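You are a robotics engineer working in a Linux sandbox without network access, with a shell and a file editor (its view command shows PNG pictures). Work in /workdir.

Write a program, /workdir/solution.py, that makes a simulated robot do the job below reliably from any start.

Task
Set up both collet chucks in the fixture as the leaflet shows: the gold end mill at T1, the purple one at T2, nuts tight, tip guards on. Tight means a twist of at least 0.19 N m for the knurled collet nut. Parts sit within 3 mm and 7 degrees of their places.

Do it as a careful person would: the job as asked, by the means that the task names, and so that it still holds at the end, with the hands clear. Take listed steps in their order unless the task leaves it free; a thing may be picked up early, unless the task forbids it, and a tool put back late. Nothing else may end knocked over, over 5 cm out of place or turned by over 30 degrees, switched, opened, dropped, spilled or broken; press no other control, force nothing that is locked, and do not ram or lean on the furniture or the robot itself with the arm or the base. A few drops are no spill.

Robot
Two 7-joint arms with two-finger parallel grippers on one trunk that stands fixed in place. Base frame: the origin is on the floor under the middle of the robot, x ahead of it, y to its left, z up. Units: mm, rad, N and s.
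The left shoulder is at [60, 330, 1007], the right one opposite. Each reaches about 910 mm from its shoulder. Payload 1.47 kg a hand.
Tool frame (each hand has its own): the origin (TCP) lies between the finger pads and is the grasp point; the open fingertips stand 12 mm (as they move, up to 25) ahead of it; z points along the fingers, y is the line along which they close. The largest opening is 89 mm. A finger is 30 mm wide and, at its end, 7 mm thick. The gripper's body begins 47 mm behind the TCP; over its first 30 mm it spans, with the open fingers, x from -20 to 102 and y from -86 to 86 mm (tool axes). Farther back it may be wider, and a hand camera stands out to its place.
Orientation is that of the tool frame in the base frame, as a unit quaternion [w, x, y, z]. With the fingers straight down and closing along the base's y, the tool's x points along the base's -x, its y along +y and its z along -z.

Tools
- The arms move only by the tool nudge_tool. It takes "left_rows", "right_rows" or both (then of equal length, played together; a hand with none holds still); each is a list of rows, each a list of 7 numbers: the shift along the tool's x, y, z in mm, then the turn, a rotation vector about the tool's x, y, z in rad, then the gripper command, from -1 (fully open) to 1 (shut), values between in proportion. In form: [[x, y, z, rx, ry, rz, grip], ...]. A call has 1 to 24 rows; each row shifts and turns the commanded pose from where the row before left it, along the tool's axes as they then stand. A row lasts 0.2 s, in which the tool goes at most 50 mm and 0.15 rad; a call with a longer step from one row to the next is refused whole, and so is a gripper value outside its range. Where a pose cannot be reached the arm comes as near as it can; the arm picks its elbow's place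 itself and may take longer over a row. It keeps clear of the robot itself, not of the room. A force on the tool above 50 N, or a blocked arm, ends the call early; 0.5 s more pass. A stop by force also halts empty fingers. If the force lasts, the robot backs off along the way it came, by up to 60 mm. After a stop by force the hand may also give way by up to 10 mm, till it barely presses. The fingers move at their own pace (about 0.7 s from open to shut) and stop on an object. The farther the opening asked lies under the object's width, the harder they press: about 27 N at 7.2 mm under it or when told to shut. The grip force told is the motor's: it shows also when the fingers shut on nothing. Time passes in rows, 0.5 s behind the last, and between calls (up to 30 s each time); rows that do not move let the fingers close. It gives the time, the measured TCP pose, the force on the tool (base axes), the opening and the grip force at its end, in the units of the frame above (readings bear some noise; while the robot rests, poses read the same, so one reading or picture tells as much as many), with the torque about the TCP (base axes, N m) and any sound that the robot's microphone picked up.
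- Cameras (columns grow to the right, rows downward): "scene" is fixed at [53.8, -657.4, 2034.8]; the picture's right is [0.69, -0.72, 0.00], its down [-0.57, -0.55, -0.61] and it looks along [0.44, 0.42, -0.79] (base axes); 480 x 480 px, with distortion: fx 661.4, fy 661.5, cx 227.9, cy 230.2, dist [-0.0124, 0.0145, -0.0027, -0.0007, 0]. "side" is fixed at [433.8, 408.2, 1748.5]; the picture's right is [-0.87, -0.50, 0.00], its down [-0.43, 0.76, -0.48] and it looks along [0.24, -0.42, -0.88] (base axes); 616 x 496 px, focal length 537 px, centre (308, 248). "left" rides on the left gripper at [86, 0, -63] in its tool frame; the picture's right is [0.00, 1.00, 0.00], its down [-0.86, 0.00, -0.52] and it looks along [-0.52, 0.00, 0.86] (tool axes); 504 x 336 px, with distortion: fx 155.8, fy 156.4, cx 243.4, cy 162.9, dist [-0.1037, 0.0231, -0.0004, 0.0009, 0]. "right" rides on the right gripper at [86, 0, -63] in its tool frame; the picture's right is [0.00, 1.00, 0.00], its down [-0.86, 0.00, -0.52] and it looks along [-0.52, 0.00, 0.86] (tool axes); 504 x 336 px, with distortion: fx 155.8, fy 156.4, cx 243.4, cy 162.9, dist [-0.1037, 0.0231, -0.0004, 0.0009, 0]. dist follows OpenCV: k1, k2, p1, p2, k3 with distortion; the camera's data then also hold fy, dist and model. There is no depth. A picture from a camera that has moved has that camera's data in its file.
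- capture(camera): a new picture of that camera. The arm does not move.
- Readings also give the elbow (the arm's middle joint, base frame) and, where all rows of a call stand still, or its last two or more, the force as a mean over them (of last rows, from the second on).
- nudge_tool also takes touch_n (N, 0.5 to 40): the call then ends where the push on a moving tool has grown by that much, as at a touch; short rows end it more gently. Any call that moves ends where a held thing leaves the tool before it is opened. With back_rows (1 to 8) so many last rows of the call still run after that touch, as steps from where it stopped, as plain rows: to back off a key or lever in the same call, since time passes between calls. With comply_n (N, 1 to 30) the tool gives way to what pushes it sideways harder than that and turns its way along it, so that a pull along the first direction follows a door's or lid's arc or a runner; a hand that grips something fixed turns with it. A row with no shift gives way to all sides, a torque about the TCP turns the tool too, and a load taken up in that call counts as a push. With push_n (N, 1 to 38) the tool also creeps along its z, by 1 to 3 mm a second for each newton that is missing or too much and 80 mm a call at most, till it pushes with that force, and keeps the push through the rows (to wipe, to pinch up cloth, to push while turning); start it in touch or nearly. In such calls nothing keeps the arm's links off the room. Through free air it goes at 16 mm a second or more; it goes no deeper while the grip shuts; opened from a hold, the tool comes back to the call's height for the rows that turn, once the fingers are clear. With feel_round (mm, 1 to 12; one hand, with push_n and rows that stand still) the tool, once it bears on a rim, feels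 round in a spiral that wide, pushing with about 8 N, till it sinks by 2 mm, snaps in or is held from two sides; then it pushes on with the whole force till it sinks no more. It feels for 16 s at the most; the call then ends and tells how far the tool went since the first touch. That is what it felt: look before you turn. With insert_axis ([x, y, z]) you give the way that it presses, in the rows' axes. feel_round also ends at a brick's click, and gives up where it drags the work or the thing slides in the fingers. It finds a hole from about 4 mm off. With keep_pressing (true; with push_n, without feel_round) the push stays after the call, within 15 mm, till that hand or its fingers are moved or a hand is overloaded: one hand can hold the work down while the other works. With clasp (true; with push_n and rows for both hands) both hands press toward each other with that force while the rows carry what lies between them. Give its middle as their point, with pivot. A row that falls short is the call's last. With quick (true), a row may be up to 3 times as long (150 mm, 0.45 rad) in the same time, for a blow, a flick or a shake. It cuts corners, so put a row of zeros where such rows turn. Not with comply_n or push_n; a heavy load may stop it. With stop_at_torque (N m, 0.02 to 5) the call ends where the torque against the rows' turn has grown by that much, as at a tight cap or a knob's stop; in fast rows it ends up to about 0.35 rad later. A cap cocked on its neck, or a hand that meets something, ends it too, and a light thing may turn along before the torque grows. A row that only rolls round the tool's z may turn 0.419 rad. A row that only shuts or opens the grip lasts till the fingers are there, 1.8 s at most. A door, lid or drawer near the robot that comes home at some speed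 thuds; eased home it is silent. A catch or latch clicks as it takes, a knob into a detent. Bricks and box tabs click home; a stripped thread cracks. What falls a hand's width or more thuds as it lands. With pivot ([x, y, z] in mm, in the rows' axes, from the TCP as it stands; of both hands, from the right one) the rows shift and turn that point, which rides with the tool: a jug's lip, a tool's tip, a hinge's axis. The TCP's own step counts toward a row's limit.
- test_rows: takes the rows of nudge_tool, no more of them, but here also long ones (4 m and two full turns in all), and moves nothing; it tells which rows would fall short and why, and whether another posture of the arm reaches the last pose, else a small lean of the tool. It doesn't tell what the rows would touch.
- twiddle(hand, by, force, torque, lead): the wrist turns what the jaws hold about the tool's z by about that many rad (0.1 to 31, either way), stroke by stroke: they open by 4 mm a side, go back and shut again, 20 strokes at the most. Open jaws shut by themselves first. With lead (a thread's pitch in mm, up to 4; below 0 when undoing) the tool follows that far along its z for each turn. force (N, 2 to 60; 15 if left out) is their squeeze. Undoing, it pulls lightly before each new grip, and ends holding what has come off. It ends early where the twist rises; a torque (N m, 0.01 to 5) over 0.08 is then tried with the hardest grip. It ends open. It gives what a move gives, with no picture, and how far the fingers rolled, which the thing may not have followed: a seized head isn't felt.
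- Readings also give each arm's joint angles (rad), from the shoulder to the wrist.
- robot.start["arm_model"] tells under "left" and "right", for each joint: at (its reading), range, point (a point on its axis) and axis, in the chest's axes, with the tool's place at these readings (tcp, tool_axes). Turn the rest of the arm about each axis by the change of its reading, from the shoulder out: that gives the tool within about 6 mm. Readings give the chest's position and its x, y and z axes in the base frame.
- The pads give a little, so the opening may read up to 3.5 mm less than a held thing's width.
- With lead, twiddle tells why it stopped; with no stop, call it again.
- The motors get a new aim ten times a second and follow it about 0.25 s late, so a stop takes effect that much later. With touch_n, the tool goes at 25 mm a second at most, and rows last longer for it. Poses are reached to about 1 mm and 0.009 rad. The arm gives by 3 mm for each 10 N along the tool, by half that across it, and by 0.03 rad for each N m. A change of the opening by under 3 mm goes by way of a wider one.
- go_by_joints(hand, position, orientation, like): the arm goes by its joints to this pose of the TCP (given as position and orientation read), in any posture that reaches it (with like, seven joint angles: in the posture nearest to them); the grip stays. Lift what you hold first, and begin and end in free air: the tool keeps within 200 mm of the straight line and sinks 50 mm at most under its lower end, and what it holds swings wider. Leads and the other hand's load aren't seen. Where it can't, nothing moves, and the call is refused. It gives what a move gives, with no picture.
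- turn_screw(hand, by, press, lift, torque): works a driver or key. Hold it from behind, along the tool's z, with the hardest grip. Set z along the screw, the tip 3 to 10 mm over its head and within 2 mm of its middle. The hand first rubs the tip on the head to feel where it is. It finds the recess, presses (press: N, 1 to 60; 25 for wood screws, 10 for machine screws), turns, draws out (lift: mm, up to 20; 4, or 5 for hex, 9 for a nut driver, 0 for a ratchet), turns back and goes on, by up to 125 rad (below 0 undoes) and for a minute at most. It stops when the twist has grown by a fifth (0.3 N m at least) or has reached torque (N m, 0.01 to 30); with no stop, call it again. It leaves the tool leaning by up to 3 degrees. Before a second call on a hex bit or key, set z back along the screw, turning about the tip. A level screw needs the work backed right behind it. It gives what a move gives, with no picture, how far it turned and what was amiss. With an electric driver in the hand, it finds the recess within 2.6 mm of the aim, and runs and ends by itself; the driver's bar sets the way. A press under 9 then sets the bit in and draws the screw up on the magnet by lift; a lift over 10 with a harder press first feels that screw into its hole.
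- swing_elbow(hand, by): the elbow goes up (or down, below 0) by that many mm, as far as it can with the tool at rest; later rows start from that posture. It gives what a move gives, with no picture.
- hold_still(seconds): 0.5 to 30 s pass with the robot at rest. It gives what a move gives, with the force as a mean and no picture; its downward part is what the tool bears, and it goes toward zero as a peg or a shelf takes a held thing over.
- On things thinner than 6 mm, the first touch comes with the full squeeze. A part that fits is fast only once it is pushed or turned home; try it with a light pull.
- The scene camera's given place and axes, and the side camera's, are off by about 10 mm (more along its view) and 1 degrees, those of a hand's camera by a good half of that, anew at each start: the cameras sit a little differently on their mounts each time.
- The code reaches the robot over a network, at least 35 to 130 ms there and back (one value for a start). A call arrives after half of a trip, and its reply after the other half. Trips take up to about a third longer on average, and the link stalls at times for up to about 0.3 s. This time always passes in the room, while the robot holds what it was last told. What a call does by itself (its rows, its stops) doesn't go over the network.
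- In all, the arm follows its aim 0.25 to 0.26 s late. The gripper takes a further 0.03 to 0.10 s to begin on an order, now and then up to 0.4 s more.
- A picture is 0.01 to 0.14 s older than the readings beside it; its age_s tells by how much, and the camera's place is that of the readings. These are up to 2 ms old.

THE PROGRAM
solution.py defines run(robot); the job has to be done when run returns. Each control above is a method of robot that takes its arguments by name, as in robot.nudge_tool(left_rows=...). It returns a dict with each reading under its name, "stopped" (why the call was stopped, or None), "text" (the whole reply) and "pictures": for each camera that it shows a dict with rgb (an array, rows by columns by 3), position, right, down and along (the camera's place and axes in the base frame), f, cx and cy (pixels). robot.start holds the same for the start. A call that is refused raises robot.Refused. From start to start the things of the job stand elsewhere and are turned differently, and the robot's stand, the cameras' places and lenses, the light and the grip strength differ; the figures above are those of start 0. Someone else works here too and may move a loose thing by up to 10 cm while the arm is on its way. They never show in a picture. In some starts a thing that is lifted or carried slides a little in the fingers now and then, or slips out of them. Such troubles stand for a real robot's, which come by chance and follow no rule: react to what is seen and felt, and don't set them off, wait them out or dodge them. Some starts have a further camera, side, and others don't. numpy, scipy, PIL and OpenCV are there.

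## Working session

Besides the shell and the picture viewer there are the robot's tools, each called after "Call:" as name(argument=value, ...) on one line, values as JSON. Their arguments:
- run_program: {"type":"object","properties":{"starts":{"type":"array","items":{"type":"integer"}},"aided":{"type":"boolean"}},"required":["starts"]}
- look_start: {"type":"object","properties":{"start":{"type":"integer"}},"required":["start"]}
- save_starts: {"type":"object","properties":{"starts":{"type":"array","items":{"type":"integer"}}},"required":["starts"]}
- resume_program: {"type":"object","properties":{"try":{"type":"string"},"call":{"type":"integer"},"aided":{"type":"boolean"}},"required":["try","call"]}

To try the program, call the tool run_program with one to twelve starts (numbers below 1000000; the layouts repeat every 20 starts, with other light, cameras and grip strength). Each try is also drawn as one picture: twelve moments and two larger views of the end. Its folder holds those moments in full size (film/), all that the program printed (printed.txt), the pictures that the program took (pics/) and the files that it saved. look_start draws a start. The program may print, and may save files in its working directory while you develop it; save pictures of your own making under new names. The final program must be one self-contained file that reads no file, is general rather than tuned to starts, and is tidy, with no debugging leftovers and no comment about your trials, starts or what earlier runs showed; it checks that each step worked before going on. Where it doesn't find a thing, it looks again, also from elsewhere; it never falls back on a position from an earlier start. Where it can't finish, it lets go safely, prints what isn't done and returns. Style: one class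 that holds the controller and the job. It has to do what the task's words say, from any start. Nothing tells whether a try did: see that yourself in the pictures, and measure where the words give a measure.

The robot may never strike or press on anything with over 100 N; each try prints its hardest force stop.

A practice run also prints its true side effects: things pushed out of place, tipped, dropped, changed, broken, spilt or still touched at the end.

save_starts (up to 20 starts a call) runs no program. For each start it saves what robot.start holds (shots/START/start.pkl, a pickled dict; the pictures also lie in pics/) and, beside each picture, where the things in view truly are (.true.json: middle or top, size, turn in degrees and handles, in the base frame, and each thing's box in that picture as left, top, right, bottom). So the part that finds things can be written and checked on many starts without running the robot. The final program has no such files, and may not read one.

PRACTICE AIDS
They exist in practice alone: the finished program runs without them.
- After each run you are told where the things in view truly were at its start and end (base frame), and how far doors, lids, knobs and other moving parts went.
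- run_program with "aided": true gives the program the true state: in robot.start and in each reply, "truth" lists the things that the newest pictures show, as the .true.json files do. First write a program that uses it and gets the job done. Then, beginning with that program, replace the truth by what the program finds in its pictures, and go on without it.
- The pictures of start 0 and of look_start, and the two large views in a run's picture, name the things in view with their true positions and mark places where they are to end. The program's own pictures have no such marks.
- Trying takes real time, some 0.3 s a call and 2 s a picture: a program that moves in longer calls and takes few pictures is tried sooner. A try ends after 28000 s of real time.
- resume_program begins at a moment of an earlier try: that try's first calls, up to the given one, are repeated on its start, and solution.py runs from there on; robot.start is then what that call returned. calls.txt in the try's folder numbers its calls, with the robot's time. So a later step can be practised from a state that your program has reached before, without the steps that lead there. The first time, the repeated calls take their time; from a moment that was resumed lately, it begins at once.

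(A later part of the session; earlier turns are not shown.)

Call:
run_program(starts=[27,28,29,30,31,32,33,34,35,36,37,38], aided=true)

```text
start 27: the program ran to its end; ended at 927 s after 526 calls; force stops 1, the hardest at 50 N; side effects: none; picture: runs/033_start27/film.png
truly, at the start (base frame, mm): collet chuck middle [687.0, 274.0, 807.0], turned -10.0 degrees; yellow ringed collet middle [607.0, -204.0, 758.0], turned 55.0 degrees; gold coated end mill middle [768.0, -345.0, 779.0], turned 67.0 degrees; yellow tip guard middle [606.0, -312.0, 752.0], turned 95.0 degrees; collet chuck middle [715.0, 189.0, 807.0], turned 32.0 degrees; blue ringed collet middle [658.0, -338.0, 758.0], turned 98.0 degrees; purple coated end mill middle [746.0, -396.0, 782.0], turned 107.0 degrees; blue tip guard middle [569.0, -376.0, 752.0], turned 112.0 degrees; knurled collet nut middle [540.0, 42.0, 751.0], turned 103.0 degrees; knurled collet nut middle [580.0, 278.0, 751.0], turned 108.0 degrees
truly, at the end (base frame, mm): collet chuck middle [723.0, -115.0, 817.0], turned -92.0 degrees; yellow ringed collet middle [723.0, 5.0, 868.0], turned 68.0 degrees; gold coated end mill middle [724.0, 5.0, 883.0], turned 102.0 degrees; yellow tip guard middle [724.0, 5.0, 906.0], turned 120.0 degrees; collet chuck middle [723.0, 5.0, 817.0], turned 88.0 degrees; blue ringed collet middle [723.0, -116.0, 868.0], turned 118.0 degrees; purple coated end mill middle [723.0, -116.0, 886.0], turned 129.0 degrees; blue tip guard middle [723.0, -117.0, 913.0], turned 133.0 degrees; knurled collet nut middle [723.0, -115.0, 876.0], turned 88.0 degrees; knurled collet nut middle [723.0, 5.0, 876.0], turned 85.0 degrees; chuck stand middle [701.0, 231.0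, 777.0], turned -72.0 degrees; end mill stand middle [757.0, -370.0, 755.0], turned -113.0 degrees

start 28: the program ran to its end; ended at 888 s after 500 calls; force stops 0; side effects: none; picture: runs/033_start28/film.png
truly, at the start (base frame, mm): collet chuck middle [698.0, 233.0, 807.0], turned -11.0 degrees; yellow ringed collet middle [584.0, -164.0, 758.0], turned 88.0 degrees; gold coated end mill middle [770.0, -310.0, 779.0], turned 72.0 degrees; yellow tip guard middle [622.0, -254.0, 752.0], turned 108.0 degrees; collet chuck middle [724.0, 147.0, 807.0], turned 31.0 degrees; blue ringed collet middle [682.0, -387.0, 758.0], turned 116.0 degrees; purple coated end mill middle [753.0, -363.0, 782.0], turned 112.0 degrees; blue tip guard middle [520.0, -328.0, 752.0], turned 123.0 degrees; knurled collet nut middle [544.0, 165.0, 751.0], turned 124.0 degrees; knurled collet nut middle [545.0, 269.0, 751.0], turned 68.0 degrees
truly, at the end (base frame, mm): collet chuck middle [723.0, -116.0, 817.0], turned -92.0 degrees; yellow ringed collet middle [723.0, 6.0, 868.0], turned 100.0 degrees; gold coated end mill middle [723.0, 5.0, 883.0], turned 104.0 degrees; yellow tip guard middle [723.0, 5.0, 906.0], turned 126.0 degrees; collet chuck middle [723.0, 6.0, 817.0], turned 88.0 degrees; blue ringed collet middle [723.0, -116.0, 868.0], turned 139.0 degrees; purple coated end mill middle [723.0, -116.0, 886.0], turned 130.0 degrees; blue tip guard middle [723.0, -116.0, 913.0], turned 140.0 degrees; knurled collet nut middle [723.0, -116.0, 876.0], turned 96.0 degrees; knurled collet nut middle [723.0, 6.0, 876.0], turned 48.0 degrees; chuck stand middle [711.0, 190.0, 777.0], turned -73.0 degrees; end mill stand middle [761.0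, -336.0, 755.0], turned -108.0 degrees

start 29: the program ran to its end; ended at 835 s after 486 calls; force stops 0; side effects: none; picture: runs/033_start29/film.png
truly, at the start (base frame, mm): collet chuck middle [699.0, 231.0, 807.0], turned -47.0 degrees; yellow ringed collet middle [579.0, -213.0, 758.0], turned 109.0 degrees; gold coated end mill middle [749.0, -298.0, 779.0], turned 120.0 degrees; yellow tip guard middle [653.0, -288.0, 752.0], turned 72.0 degrees; collet chuck middle [671.0, 146.0, 807.0], turned -5.0 degrees; blue ringed collet middle [707.0, -412.0, 758.0], turned 94.0 degrees; purple coated end mill middle [777.0, -347.0, 782.0], turned 160.0 degrees; blue tip guard middle [621.0, -236.0, 752.0], turned 95.0 degrees; knurled collet nut middle [573.0, 176.0, 751.0], turned 91.0 degrees; knurled collet nut middle [536.0, 276.0, 751.0], turned 95.0 degrees; chuck stand middle [685.0, 189.0, 777.0], turned -109.0 degrees
truly, at the end (base frame, mm): collet chuck middle [723.0, -115.0, 817.0], turned -92.0 degrees; yellow ringed collet middle [723.0, 6.0, 868.0], turned 142.0 degrees; gold coated end mill middle [722.0, 6.0, 883.0], turned 122.0 degrees; yellow tip guard middle [723.0, 6.0, 906.0], turned 74.0 degrees; collet chuck middle [723.0, 6.0, 817.0], turned -92.0 degrees; blue ringed collet middle [724.0, -115.0, 868.0], turned 120.0 degrees; purple coated end mill middle [724.0, -115.0, 886.0], turned 177.0 degrees; blue tip guard middle [725.0, -115.0, 913.0], turned 102.0 degrees; knurled collet nut middle [723.0, 6.0, 876.0], turned 82.0 degrees; knurled collet nut middle [723.0, -115.0, 876.0], turned 73.0 degrees; chuck stand middle [685.0, 189.0, 777.0], turned -109.0 degrees; end mill stand middle [763.0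, -323.0, 755.0], turned -60.0 degrees

start 30: the program ran to its end; ended at 834 s after 490 calls; force stops 0; side effects: none; picture: runs/033_start30/film.png
truly, at the start (base frame, mm): collet chuck middle [674.0, 300.0, 807.0], turned 0.0 degrees; yellow ringed collet middle [640.0, -202.0, 758.0], turned 75.0 degrees; gold coated end mill middle [734.0, -326.0, 779.0], turned 112.0 degrees; yellow tip guard middle [538.0, -319.0, 752.0], turned 98.0 degrees; collet chuck middle [716.0, 220.0, 807.0], turned 42.0 degrees; blue ringed collet middle [639.0, -405.0, 758.0], turned 61.0 degrees; purple coated end mill middle [755.0, -378.0, 782.0], turned 152.0 degrees; blue tip guard middle [517.0, -251.0, 752.0], turned 100.0 degrees; knurled collet nut middle [577.0, 98.0, 751.0], turned 122.0 degrees; knurled collet nut middle [577.0, 203.0, 751.0], turned 67.0 degrees
truly, at the end (base frame, mm): collet chuck middle [723.0, -115.0, 817.0], turned -92.0 degrees; yellow ringed collet middle [723.0, 5.0, 868.0], turned 82.0 degrees; gold coated end mill middle [724.0, 5.0, 883.0], turned 128.0 degrees; yellow tip guard middle [724.0, 6.0, 906.0], turned 124.0 degrees; collet chuck middle [723.0, 5.0, 817.0], turned -92.0 degrees; blue ringed collet middle [724.0, -115.0, 868.0], turned 89.0 degrees; purple coated end mill middle [724.0, -116.0, 886.0], turned 172.0 degrees; blue tip guard middle [724.0, -115.0, 913.0], turned 110.0 degrees; knurled collet nut middle [723.0, -115.0, 876.0], turned 89.0 degrees; knurled collet nut middle [723.0, 5.0, 876.0], turned 56.0 degrees; chuck stand middle [695.0, 260.0, 777.0], turned -62.0 degrees; end mill stand middle [744.0, -353.0, 755.0], turned -68.0 degrees

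start 31: the program ran to its end; ended at 1062 s after 666 calls; force stops 0; side effects: none; picture: runs/033_start31/film.png
truly, at the start (base frame, mm): collet chuck middle [704.0, 236.0, 807.0], turned -16.0 degrees; yellow ringed collet middle [687.0, -223.0, 758.0], turned 93.0 degrees; gold coated end mill middle [701.0, -343.0, 779.0], turned 92.0 degrees; yellow tip guard middle [579.0, -338.0, 752.0], turned 124.0 degrees; collet chuck middle [722.0, 147.0, 807.0], turned 26.0 degrees; blue ringed collet middle [607.0, -245.0, 758.0], turned 123.0 degrees; purple coated end mill middle [702.0, -399.0, 782.0], turned 132.0 degrees; blue tip guard middle [534.0, -398.0, 752.0], turned 96.0 degrees; knurled collet nut middle [539.0, 74.0, 751.0], turned 70.0 degrees; knurled collet nut middle [591.0, 310.0, 751.0], turned 62.0 degrees
truly, at the end (base frame, mm): collet chuck middle [723.0, -115.0, 817.0], turned -92.0 degrees; yellow ringed collet middle [723.0, 6.0, 868.0], turned 102.0 degrees; gold coated end mill middle [723.0, 6.0, 883.0], turned 118.0 degrees; yellow tip guard middle [722.0, 5.0, 906.0], turned 153.0 degrees; collet chuck middle [723.0, 6.0, 817.0], turned 88.0 degrees; blue ringed collet middle [723.0, -115.0, 868.0], turned -17.0 degrees; purple coated end mill middle [723.0, -116.0, 886.0], turned 165.0 degrees; blue tip guard middle [723.0, -115.0, 913.0], turned 124.0 degrees; knurled collet nut middle [723.0, -115.0, 876.0], turned 53.0 degrees; knurled collet nut middle [723.0, 6.0, 876.0], turned 40.0 degrees; end mill stand middle [701.0, -372.0, 755.0], turned -89.0 degrees; chuck stand middle [713.0, 191.0, 777.0], turned -78.0 degrees

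start 32: the program ran to its end; ended at 878 s after 508 calls; force stops 0; side effects: none; picture: runs/033_start32/film.png
truly, at the start (base frame, mm): collet chuck middle [683.0, 282.0, 807.0], turned -5.0 degrees; yellow ringed collet middle [545.0, -166.0, 758.0], turned 75.0 degrees; gold coated end mill middle [750.0, -254.0, 779.0], turned 122.0 degrees; yellow tip guard middle [590.0, -239.0, 752.0], turned 90.0 degrees; collet chuck middle [718.0, 199.0, 807.0], turned 37.0 degrees; blue ringed collet middle [645.0, -247.0, 758.0], turned 65.0 degrees; purple coated end mill middle [780.0, -301.0, 782.0], turned 162.0 degrees; blue tip guard middle [581.0, -374.0, 752.0], turned 98.0 degrees; knurled collet nut middle [581.0, 192.0, 751.0], turned 92.0 degrees; knurled collet nut middle [533.0, 124.0, 751.0], turned 105.0 degrees; chuck stand middle [700.0, 240.0, 777.0], turned -67.0 degrees
truly, at the end (base frame, mm): collet chuck middle [723.0, -115.0, 817.0], turned -92.0 degrees; yellow ringed collet middle [723.0, 5.0, 868.0], turned 82.0 degrees; gold coated end mill middle [724.0, 5.0, 883.0], turned 123.0 degrees; yellow tip guard middle [724.0, 5.0, 906.0], turned 107.0 degrees; collet chuck middle [723.0, 6.0, 817.0], turned 88.0 degrees; blue ringed collet middle [723.0, -116.0, 868.0], turned 71.0 degrees; purple coated end mill middle [723.0, -116.0, 886.0], turned 176.0 degrees; blue tip guard middle [723.0, -116.0, 913.0], turned 122.0 degrees; knurled collet nut middle [723.0, 6.0, 876.0], turned 86.0 degrees; knurled collet nut middle [723.0, -115.0, 876.0], turned 81.0 degrees; chuck stand middle [700.0, 241.0, 777.0], turned -67.0 degrees; end mill stand middle [765.0, -278.0, 755.0], turned -58.0 degrees

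start 33: the program ran to its end; ended at 884 s after 501 calls; force stops 0; side effects: none; picture: runs/033_start33/film.png
truly, at the start (base frame, mm): collet chuck middle [689.0, 226.0, 807.0], turned -44.0 degrees; yellow ringed collet middle [661.0, -195.0, 758.0], turned 126.0 degrees; gold coated end mill middle [742.0, -283.0, 779.0], turned 65.0 degrees; yellow tip guard middle [601.0, -341.0, 752.0], turned 56.0 degrees; collet chuck middle [663.0, 140.0, 807.0], turned -2.0 degrees; blue ringed collet middle [719.0, -220.0, 758.0], turned 92.0 degrees; purple coated end mill middle [718.0, -334.0, 782.0], turned 105.0 degrees; blue tip guard middle [640.0, -336.0, 752.0], turned 63.0 degrees; knurled collet nut middle [546.0, 152.0, 751.0], turned 91.0 degrees; knurled collet nut middle [552.0, 285.0, 751.0], turned 110.0 degrees
truly, at the end (base frame, mm): collet chuck middle [723.0, -115.0, 817.0], turned -92.0 degrees; yellow ringed collet middle [723.0, 6.0, 868.0], turned 131.0 degrees; gold coated end mill middle [723.0, 5.0, 883.0], turned 104.0 degrees; yellow tip guard middle [724.0, 5.0, 906.0], turned 66.0 degrees; collet chuck middle [723.0, 6.0, 817.0], turned -92.0 degrees; blue ringed collet middle [723.0, -115.0, 868.0], turned 21.0 degrees; purple coated end mill middle [722.0, -115.0, 886.0], turned 120.0 degrees; blue tip guard middle [723.0, -115.0, 913.0], turned 82.0 degrees; knurled collet nut middle [723.0, 6.0, 876.0], turned 88.0 degrees; knurled collet nut middle [723.0, -115.0, 876.0], turned 81.0 degrees; chuck stand middle [676.0, 183.0, 777.0], turned -106.0 degrees; end mill stand middle [730.0, -308.0, 755.0], turned -115.0 degrees

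start 34: the program ran to its end; ended at 804 s after 464 calls; force stops 0; side effects: none; picture: runs/033_start34/film.png
truly, at the start (base frame, mm): collet chuck middle [705.0, 298.0, 807.0], turned 3.0 degrees; yellow ringed collet middle [574.0, -166.0, 758.0], turned 92.0 degrees; gold coated end mill middle [749.0, -363.0, 779.0], turned 62.0 degrees; yellow tip guard middle [621.0, -207.0, 752.0], turned 62.0 degrees; collet chuck middle [751.0, 221.0, 807.0], turned 45.0 degrees; blue ringed collet middle [668.0, -258.0, 758.0], turned 54.0 degrees; purple coated end mill middle [723.0, -413.0, 782.0], turned 102.0 degrees; blue tip guard middle [617.0, -295.0, 752.0], turned 70.0 degrees; knurled collet nut middle [608.0, 53.0, 751.0], turned 89.0 degrees; knurled collet nut middle [564.0, 182.0, 751.0], turned 86.0 degrees
truly, at the end (base frame, mm): collet chuck middle [723.0, -115.0, 817.0], turned -92.0 degrees; yellow ringed collet middle [723.0, 4.0, 868.0], turned 88.0 degrees; gold coated end mill middle [722.0, 4.0, 883.0], turned 106.0 degrees; yellow tip guard middle [722.0, 5.0, 906.0], turned 77.0 degrees; collet chuck middle [723.0, 5.0, 817.0], turned -92.0 degrees; blue ringed collet middle [723.0, -115.0, 868.0], turned 58.0 degrees; purple coated end mill middle [723.0, -115.0, 886.0], turned 121.0 degrees; blue tip guard middle [724.0, -114.0, 913.0], turned 87.0 degrees; knurled collet nut middle [723.0, -115.0, 876.0], turned 72.0 degrees; knurled collet nut middle [723.0, 5.0, 876.0], turned 79.0 degrees; chuck stand middle [728.0, 259.0, 777.0], turned -59.0 degrees; end mill stand middle [736.0, -387.0, 755.0], turned -119.0 degrees

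start 35: the program ran to its end; ended at 811 s after 486 calls; force stops 0; side effects: none; picture: runs/033_start35/film.png
truly, at the start (base frame, mm): collet chuck middle [702.0, 326.0, 807.0], turned -28.0 degrees; yellow ringed collet middle [566.0, -199.0, 758.0], turned 102.0 degrees; gold coated end mill middle [766.0, -237.0, 779.0], turned 104.0 degrees; yellow tip guard middle [635.0, -215.0, 752.0], turned 63.0 degrees; collet chuck middle [702.0, 236.0, 807.0], turned 14.0 degrees; blue ringed collet middle [733.0, -367.0, 758.0], turned 75.0 degrees; purple coated end mill middle [780.0, -291.0, 782.0], turned 144.0 degrees; blue tip guard middle [641.0, -284.0, 752.0], turned 119.0 degrees; knurled collet nut middle [564.0, 110.0, 751.0], turned 104.0 degrees; knurled collet nut middle [703.0, 128.0, 751.0], turned 112.0 degrees; chuck stand middle [702.0, 281.0, 777.0], turned -90.0 degrees
truly, at the end (base frame, mm): collet chuck middle [723.0, -116.0, 817.0], turned -92.0 degrees; yellow ringed collet middle [723.0, 5.0, 868.0], turned 93.0 degrees; gold coated end mill middle [724.0, 5.0, 883.0], turned 121.0 degrees; yellow tip guard middle [724.0, 5.0, 906.0], turned 80.0 degrees; collet chuck middle [723.0, 5.0, 817.0], turned -92.0 degrees; blue ringed collet middle [723.0, -116.0, 868.0], turned 103.0 degrees; purple coated end mill middle [723.0, -115.0, 886.0], turned 157.0 degrees; blue tip guard middle [723.0, -116.0, 913.0], turned 129.0 degrees; knurled collet nut middle [723.0, 5.0, 876.0], turned 103.0 degrees; knurled collet nut middle [723.0, -116.0, 876.0], turned 119.0 degrees; chuck stand middle [702.0, 281.0, 777.0], turned -90.0 degrees; end mill stand middle [772.0, -264.0, 755.0], turned -76.0 degrees

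start 36: the program ran to its end; ended at 922 s after 549 calls; force stops 0; side effects: none; picture: runs/033_start36/film.png
truly, at the start (base frame, mm): collet chuck middle [687.0, 313.0, 807.0], turned 4.0 degrees; yellow ringed collet middle [551.0, -171.0, 758.0], turned 80.0 degrees; gold coated end mill middle [767.0, -305.0, 779.0], turned 103.0 degrees; yellow tip guard middle [592.0, -234.0, 752.0], turned 85.0 degrees; collet chuck middle [735.0, 237.0, 807.0], turned 46.0 degrees; blue ringed collet middle [701.0, -392.0, 758.0], turned 62.0 degrees; purple coated end mill middle [780.0, -359.0, 782.0], turned 143.0 degrees; blue tip guard middle [658.0, -231.0, 752.0], turned 53.0 degrees; knurled collet nut middle [600.0, 69.0, 751.0], turned 76.0 degrees; knurled collet nut middle [696.0, 133.0, 751.0], turned 98.0 degrees; chuck stand middle [711.0, 275.0, 777.0], turned -58.0 degrees
truly, at the end (base frame, mm): collet chuck middle [723.0, -115.0, 817.0], turned -92.0 degrees; yellow ringed collet middle [723.0, 5.0, 868.0], turned 87.0 degrees; gold coated end mill middle [723.0, 4.0, 883.0], turned 115.0 degrees; yellow tip guard middle [722.0, 4.0, 906.0], turned 98.0 degrees; collet chuck middle [723.0, 5.0, 817.0], turned -92.0 degrees; blue ringed collet middle [723.0, -114.0, 868.0], turned 87.0 degrees; purple coated end mill middle [723.0, -115.0, 886.0], turned 162.0 degrees; blue tip guard middle [724.0, -115.0, 913.0], turned 64.0 degrees; knurled collet nut middle [723.0, 5.0, 876.0], turned 74.0 degrees; knurled collet nut middle [723.0, -115.0, 876.0], turned 100.0 degrees; chuck stand middle [711.0, 275.0, 777.0], turned -58.0 degrees; end mill stand middle [774.0, -332.0, 755.0], turned -76.0 degrees

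start 37: the program ran to its end; ended at 971 s after 568 calls; force stops 0; side effects: none; picture: runs/033_start37/film.png
truly, at the start (base frame, mm): collet chuck middle [749.0, 284.0, 807.0], turned -47.0 degrees; yellow ringed collet middle [720.0, -263.0, 758.0], turned 126.0 degrees; gold coated end mill middle [731.0, -368.0, 779.0], turned 85.0 degrees; yellow tip guard middle [648.0, -293.0, 752.0], turned 72.0 degrees; collet chuck middle [720.0, 198.0, 807.0], turned -5.0 degrees; blue ringed collet middle [518.0, -267.0, 758.0], turned 74.0 degrees; purple coated end mill middle [727.0, -423.0, 782.0], turned 125.0 degrees; blue tip guard middle [671.0, -248.0, 752.0], turned 124.0 degrees; knurled collet nut middle [543.0, 157.0, 751.0], turned 56.0 degrees; knurled collet nut middle [543.0, 239.0, 751.0], turned 107.0 degrees
truly, at the end (base frame, mm): collet chuck middle [723.0, -115.0, 817.0], turned -92.0 degrees; yellow ringed collet middle [722.0, 5.0, 868.0], turned 147.0 degrees; gold coated end mill middle [722.0, 5.0, 883.0], turned 107.0 degrees; yellow tip guard middle [723.0, 4.0, 906.0], turned 56.0 degrees; collet chuck middle [723.0, 5.0, 817.0], turned -92.0 degrees; blue ringed collet middle [724.0, -116.0, 868.0], turned 177.0 degrees; purple coated end mill middle [724.0, -116.0, 886.0], turned 149.0 degrees; blue tip guard middle [724.0, -116.0, 913.0], turned 133.0 degrees; knurled collet nut middle [723.0, 5.0, 876.0], turned 49.0 degrees; knurled collet nut middle [723.0, -115.0, 876.0], turned 119.0 degrees; chuck stand middle [734.0, 241.0, 777.0], turned -109.0 degrees; end mill stand middle [728.0, -394.0, 755.0], turned -95.0 degrees

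start 38: the program ran to its end; ended at 837 s after 460 calls; force stops 0; side effects: none; picture: runs/033_start38/film.png
truly, at the start (base frame, mm): collet chuck middle [726.0, 285.0, 807.0], turned -30.0 degrees; yellow ringed collet middle [580.0, -176.0, 758.0], turned 56.0 degrees; gold coated end mill middle [738.0, -281.0, 779.0], turned 56.0 degrees; yellow tip guard middle [541.0, -283.0, 752.0], turned 98.0 degrees; collet chuck middle [722.0, 195.0, 807.0], turned 12.0 degrees; blue ringed collet middle [680.0, -397.0, 758.0], turned 71.0 degrees; purple coated end mill middle [707.0, -328.0, 782.0], turned 96.0 degrees; blue tip guard middle [625.0, -363.0, 752.0], turned 119.0 degrees; knurled collet nut middle [612.0, 69.0, 751.0], turned 95.0 degrees; knurled collet nut middle [553.0, 264.0, 751.0], turned 92.0 degrees
truly, at the end (base frame, mm): collet chuck middle [723.0, -114.0, 817.0], turned -92.0 degrees; yellow ringed collet middle [723.0, 6.0, 868.0], turned 65.0 degrees; gold coated end mill middle [723.0, 6.0, 883.0], turned 56.0 degrees; yellow tip guard middle [723.0, 6.0, 906.0], turned 119.0 degrees; collet chuck middle [723.0, 6.0, 817.0], turned -92.0 degrees; blue ringed collet middle [723.0, -114.0, 868.0], turned 39.0 degrees; purple coated end mill middle [723.0, -115.0, 886.0], turned 114.0 degrees; blue tip guard middle [722.0, -115.0, 913.0], turned 141.0 degrees; knurled collet nut middle [723.0, -114.0, 876.0], turned 79.0 degrees; knurled collet nut middle [723.0, 6.0, 876.0], turned 78.0 degrees; chuck stand middle [724.0, 240.0, 777.0], turned -92.0 degrees; end mill stand middle [723.0, -304.0, 755.0], turned -124.0 degrees
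```

```bash
cd /workdir; ls; wc -l sol.py; cat solution.py
```

```text
__pycache__
aid.py
brief.py
core.py
cover.py
crop.py
dev.py
dev_solution.py
e1.py
e2.py
e3.py
e4.py
e5.py
e6.py
ed.py
fitlib.py
geo.py
harness.py
ik.py
line.sh
mont.py
off.py
old
pics
runs
sheet.py
shots
sol.py
solution.py
start0
t1.py
t10.py
t11.py
t12.py
t13.py
t14.py
t15.py
t16.py
t17.py
t18.py
t19.py
t2.py
t20.py
t21.py
t22.py
t23.py
t3.py
t4.py
t5.py
t6.py
t7.py
t8.py
t9.py
v
vis.py
1306 sol.py
import sys; sys.path.insert(0,'/workdir')
import harness
def run(robot): harness.run(robot,harness.Dev)
```

```bash
cd /workdir; for s in 27 28 29 30 31 32 33 34 35 36 37 38; do echo "== $s"; cat runs/033_start$s/printed.txt | head -20; grep -n "SETBACK" runs/033_start$s/dev.txt | head; done; cat brief.py
```

```text
== 27
21:  SETBACK the chuck did not drop onto its keys t 188.1 call 106 [ 0.5  0.4  0.1  1.9 -0.1  0.3  0.1] 88.9
79:  SETBACK the nut is no longer where it was t 445.8 call 279 [ 0.5  0.5  0.2  2.1 -0.3  0.2  0.2] 63.8
== 28
21:  SETBACK the chuck did not drop onto its keys t 184.2 call 104 [ 0.5  0.4  0.1  1.9 -0.1  0.3  0.1] 88.8
== 29
20:  SETBACK the chuck did not drop onto its keys t 138.6 call 90 [ 0.4  0.4  0.2  1.9 -0.2  0.4  0.2] 88.7
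== 30
40:  SETBACK the yellow collet is no longer where it was t 226.9 call 145 [ 0.6  0.4 -0.3  2.1  0.5  0.2 -0.4] 45.4
== 31
21:  SETBACK the chuck did not drop onto its keys t 180.9 call 104 [ 0.4  0.4  0.2  1.9 -0.2  0.4  0.2] 89.0
56:  SETBACK stopped in row 11 (right hand): the held thing left the tool; the commanded pose is now the measured one t 331.5 call 211 [ 0.7  0.5 -0.5  1.6  0.4  0.7 -0.2] 0.0
59:  SETBACK the blue collet is not on its station t 338.5 call 218 [ 0.9  0.4 -0.5  2.   0.3  0.5 -0.2] 88.9
76:  SETBACK stopped in row 11 (right hand): the held thing left the tool; the commanded pose is now the measured one t 404.2 call 271 [ 0.   0.4  0.3  2.1 -0.3  0.4 -0.3] 0.1
79:  SETBACK the blue collet is not on its station t 411.7 call 278 [ 0.2  0.3  0.3  2.  -0.2  0.5  0.2] 88.7
87:  SETBACK stopped in row 8 (right hand): the held thing left the tool; the commanded pose is now the measured one t 454.7 call 309 [ 0.4  0.  -0.1  2.2 -0.   0.4  0. ] 0.0
90:  SETBACK the blue collet is not on its station t 461.7 call 316 [ 0.5  0.3 -0.   2.  -0.   0.4  0. ] 88.7
114:  SETBACK stopped in row 7 (right hand): the held thing left the tool; the commanded pose is now the measured one t 550.3 call 386 [ 0.   0.3  0.   2.1  0.   0.3 -0. ] 0.0
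117:  SETBACK the purple end mill is not on its station t 557.4 call 393 [ 0.3  0.3  0.2  1.9 -0.1  0.5  0.1] 88.7
== 32
21:  SETBACK the chuck did not drop onto its keys t 180.8 call 104 [ 0.5  0.4  0.1  1.9 -0.1  0.3  0.1] 88.2
== 33
20:  SETBACK the chuck did not drop onto its keys t 142.8 call 90 [ 0.4  0.4  0.2  1.9 -0.3  0.4  0.2] 88.8
== 34
== 35
37:  SETBACK the yellow collet is no longer where it was t 213.7 call 141 [ 0.6  0.2 -0.3  2.4  0.3  0.1 -0.2] 88.6
== 36
35:  SETBACK the chuck did not drop onto its keys t 226.3 call 136 [ 0.9  0.4 -0.4  2.   0.3  0.4 -0.1] 88.5
80:  SETBACK the nut is no longer where it was t 411.2 call 268 [ 0.4  0.6  0.2  1.8 -0.3  0.3  0.2] 88.8
123:  SETBACK the blue tip guard slipped out of the fingers t 862.9 call 501 [ 0.3  0.4 -0.   2.2  0.   0.1 -0. ] 0.0
126:  SETBACK the blue tip guard is not on its station t 870.2 call 508 [ 0.4  0.3  0.   1.9 -0.1  0.5  0.1] 89.1
== 37
14:  SETBACK stopped in row 8 (left hand): the held thing left the tool; the commanded pose is now the measured one t 103.1 call 66 [ 0.2  0.3  0.2  1.9 -0.1  0.6  0. ] 0.1
17:  SETBACK the chuck is not on its station t 110.3 call 73 [ 0.4  0.4  0.2  1.9 -0.2  0.3  0.2] 88.8
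61:  SETBACK stopped in row 11 (right hand): the held thing left the tool; the commanded pose is now the measured one t 307.2 call 202 [ 0.7  0.5 -0.5  1.7  0.3  0.6 -0.2] 0.2
64:  SETBACK the blue collet is not on its station t 314.9 call 209 [ 0.8  0.3 -0.4  2.   0.2  0.4 -0.1] 88.7
117:  SETBACK stopped in row 6 (left hand): the held thing left the tool; the commanded pose is now the measured one t 676.0 call 405 [ 0.4  0.5  0.1  2.1 -0.2  0.1  0.1] 0.0
120:  SETBACK the nut is not on its station t 683.9 call 412 [ 0.4  0.4  0.2  1.9 -0.2  0.4  0.1] 88.8
== 38
import sys,glob,re
for d in sorted(glob.glob('runs/%s_*'%sys.argv[1])):
    print('==',d,open(d+'/printed.txt').read().strip()[-200:])
    L=open(d+'/dev.txt').read().split('\n'); step="";n=0
    for l in L:
        if l.startswith('STEP'): step=l; n=0
        if re.search('SETBACK|DROP|Trace|Error|END|RELAY|FEEL|MISSING|heard',l) or ('examine' in l and ('lying' in l or 'inverted' in l or 'tilt 0 ' not in l)):
            n+=1
            if n==1 and 'END' not in l: print(step)
            if n<=int(sys.argv[2]) or 'END' in l: print(re.sub(r'stock (#\d+).*MISSING',r'  stock \1 MISSING',re.sub(r' \[[^\]]*\] [\d.]+$','',l))[:150])
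```

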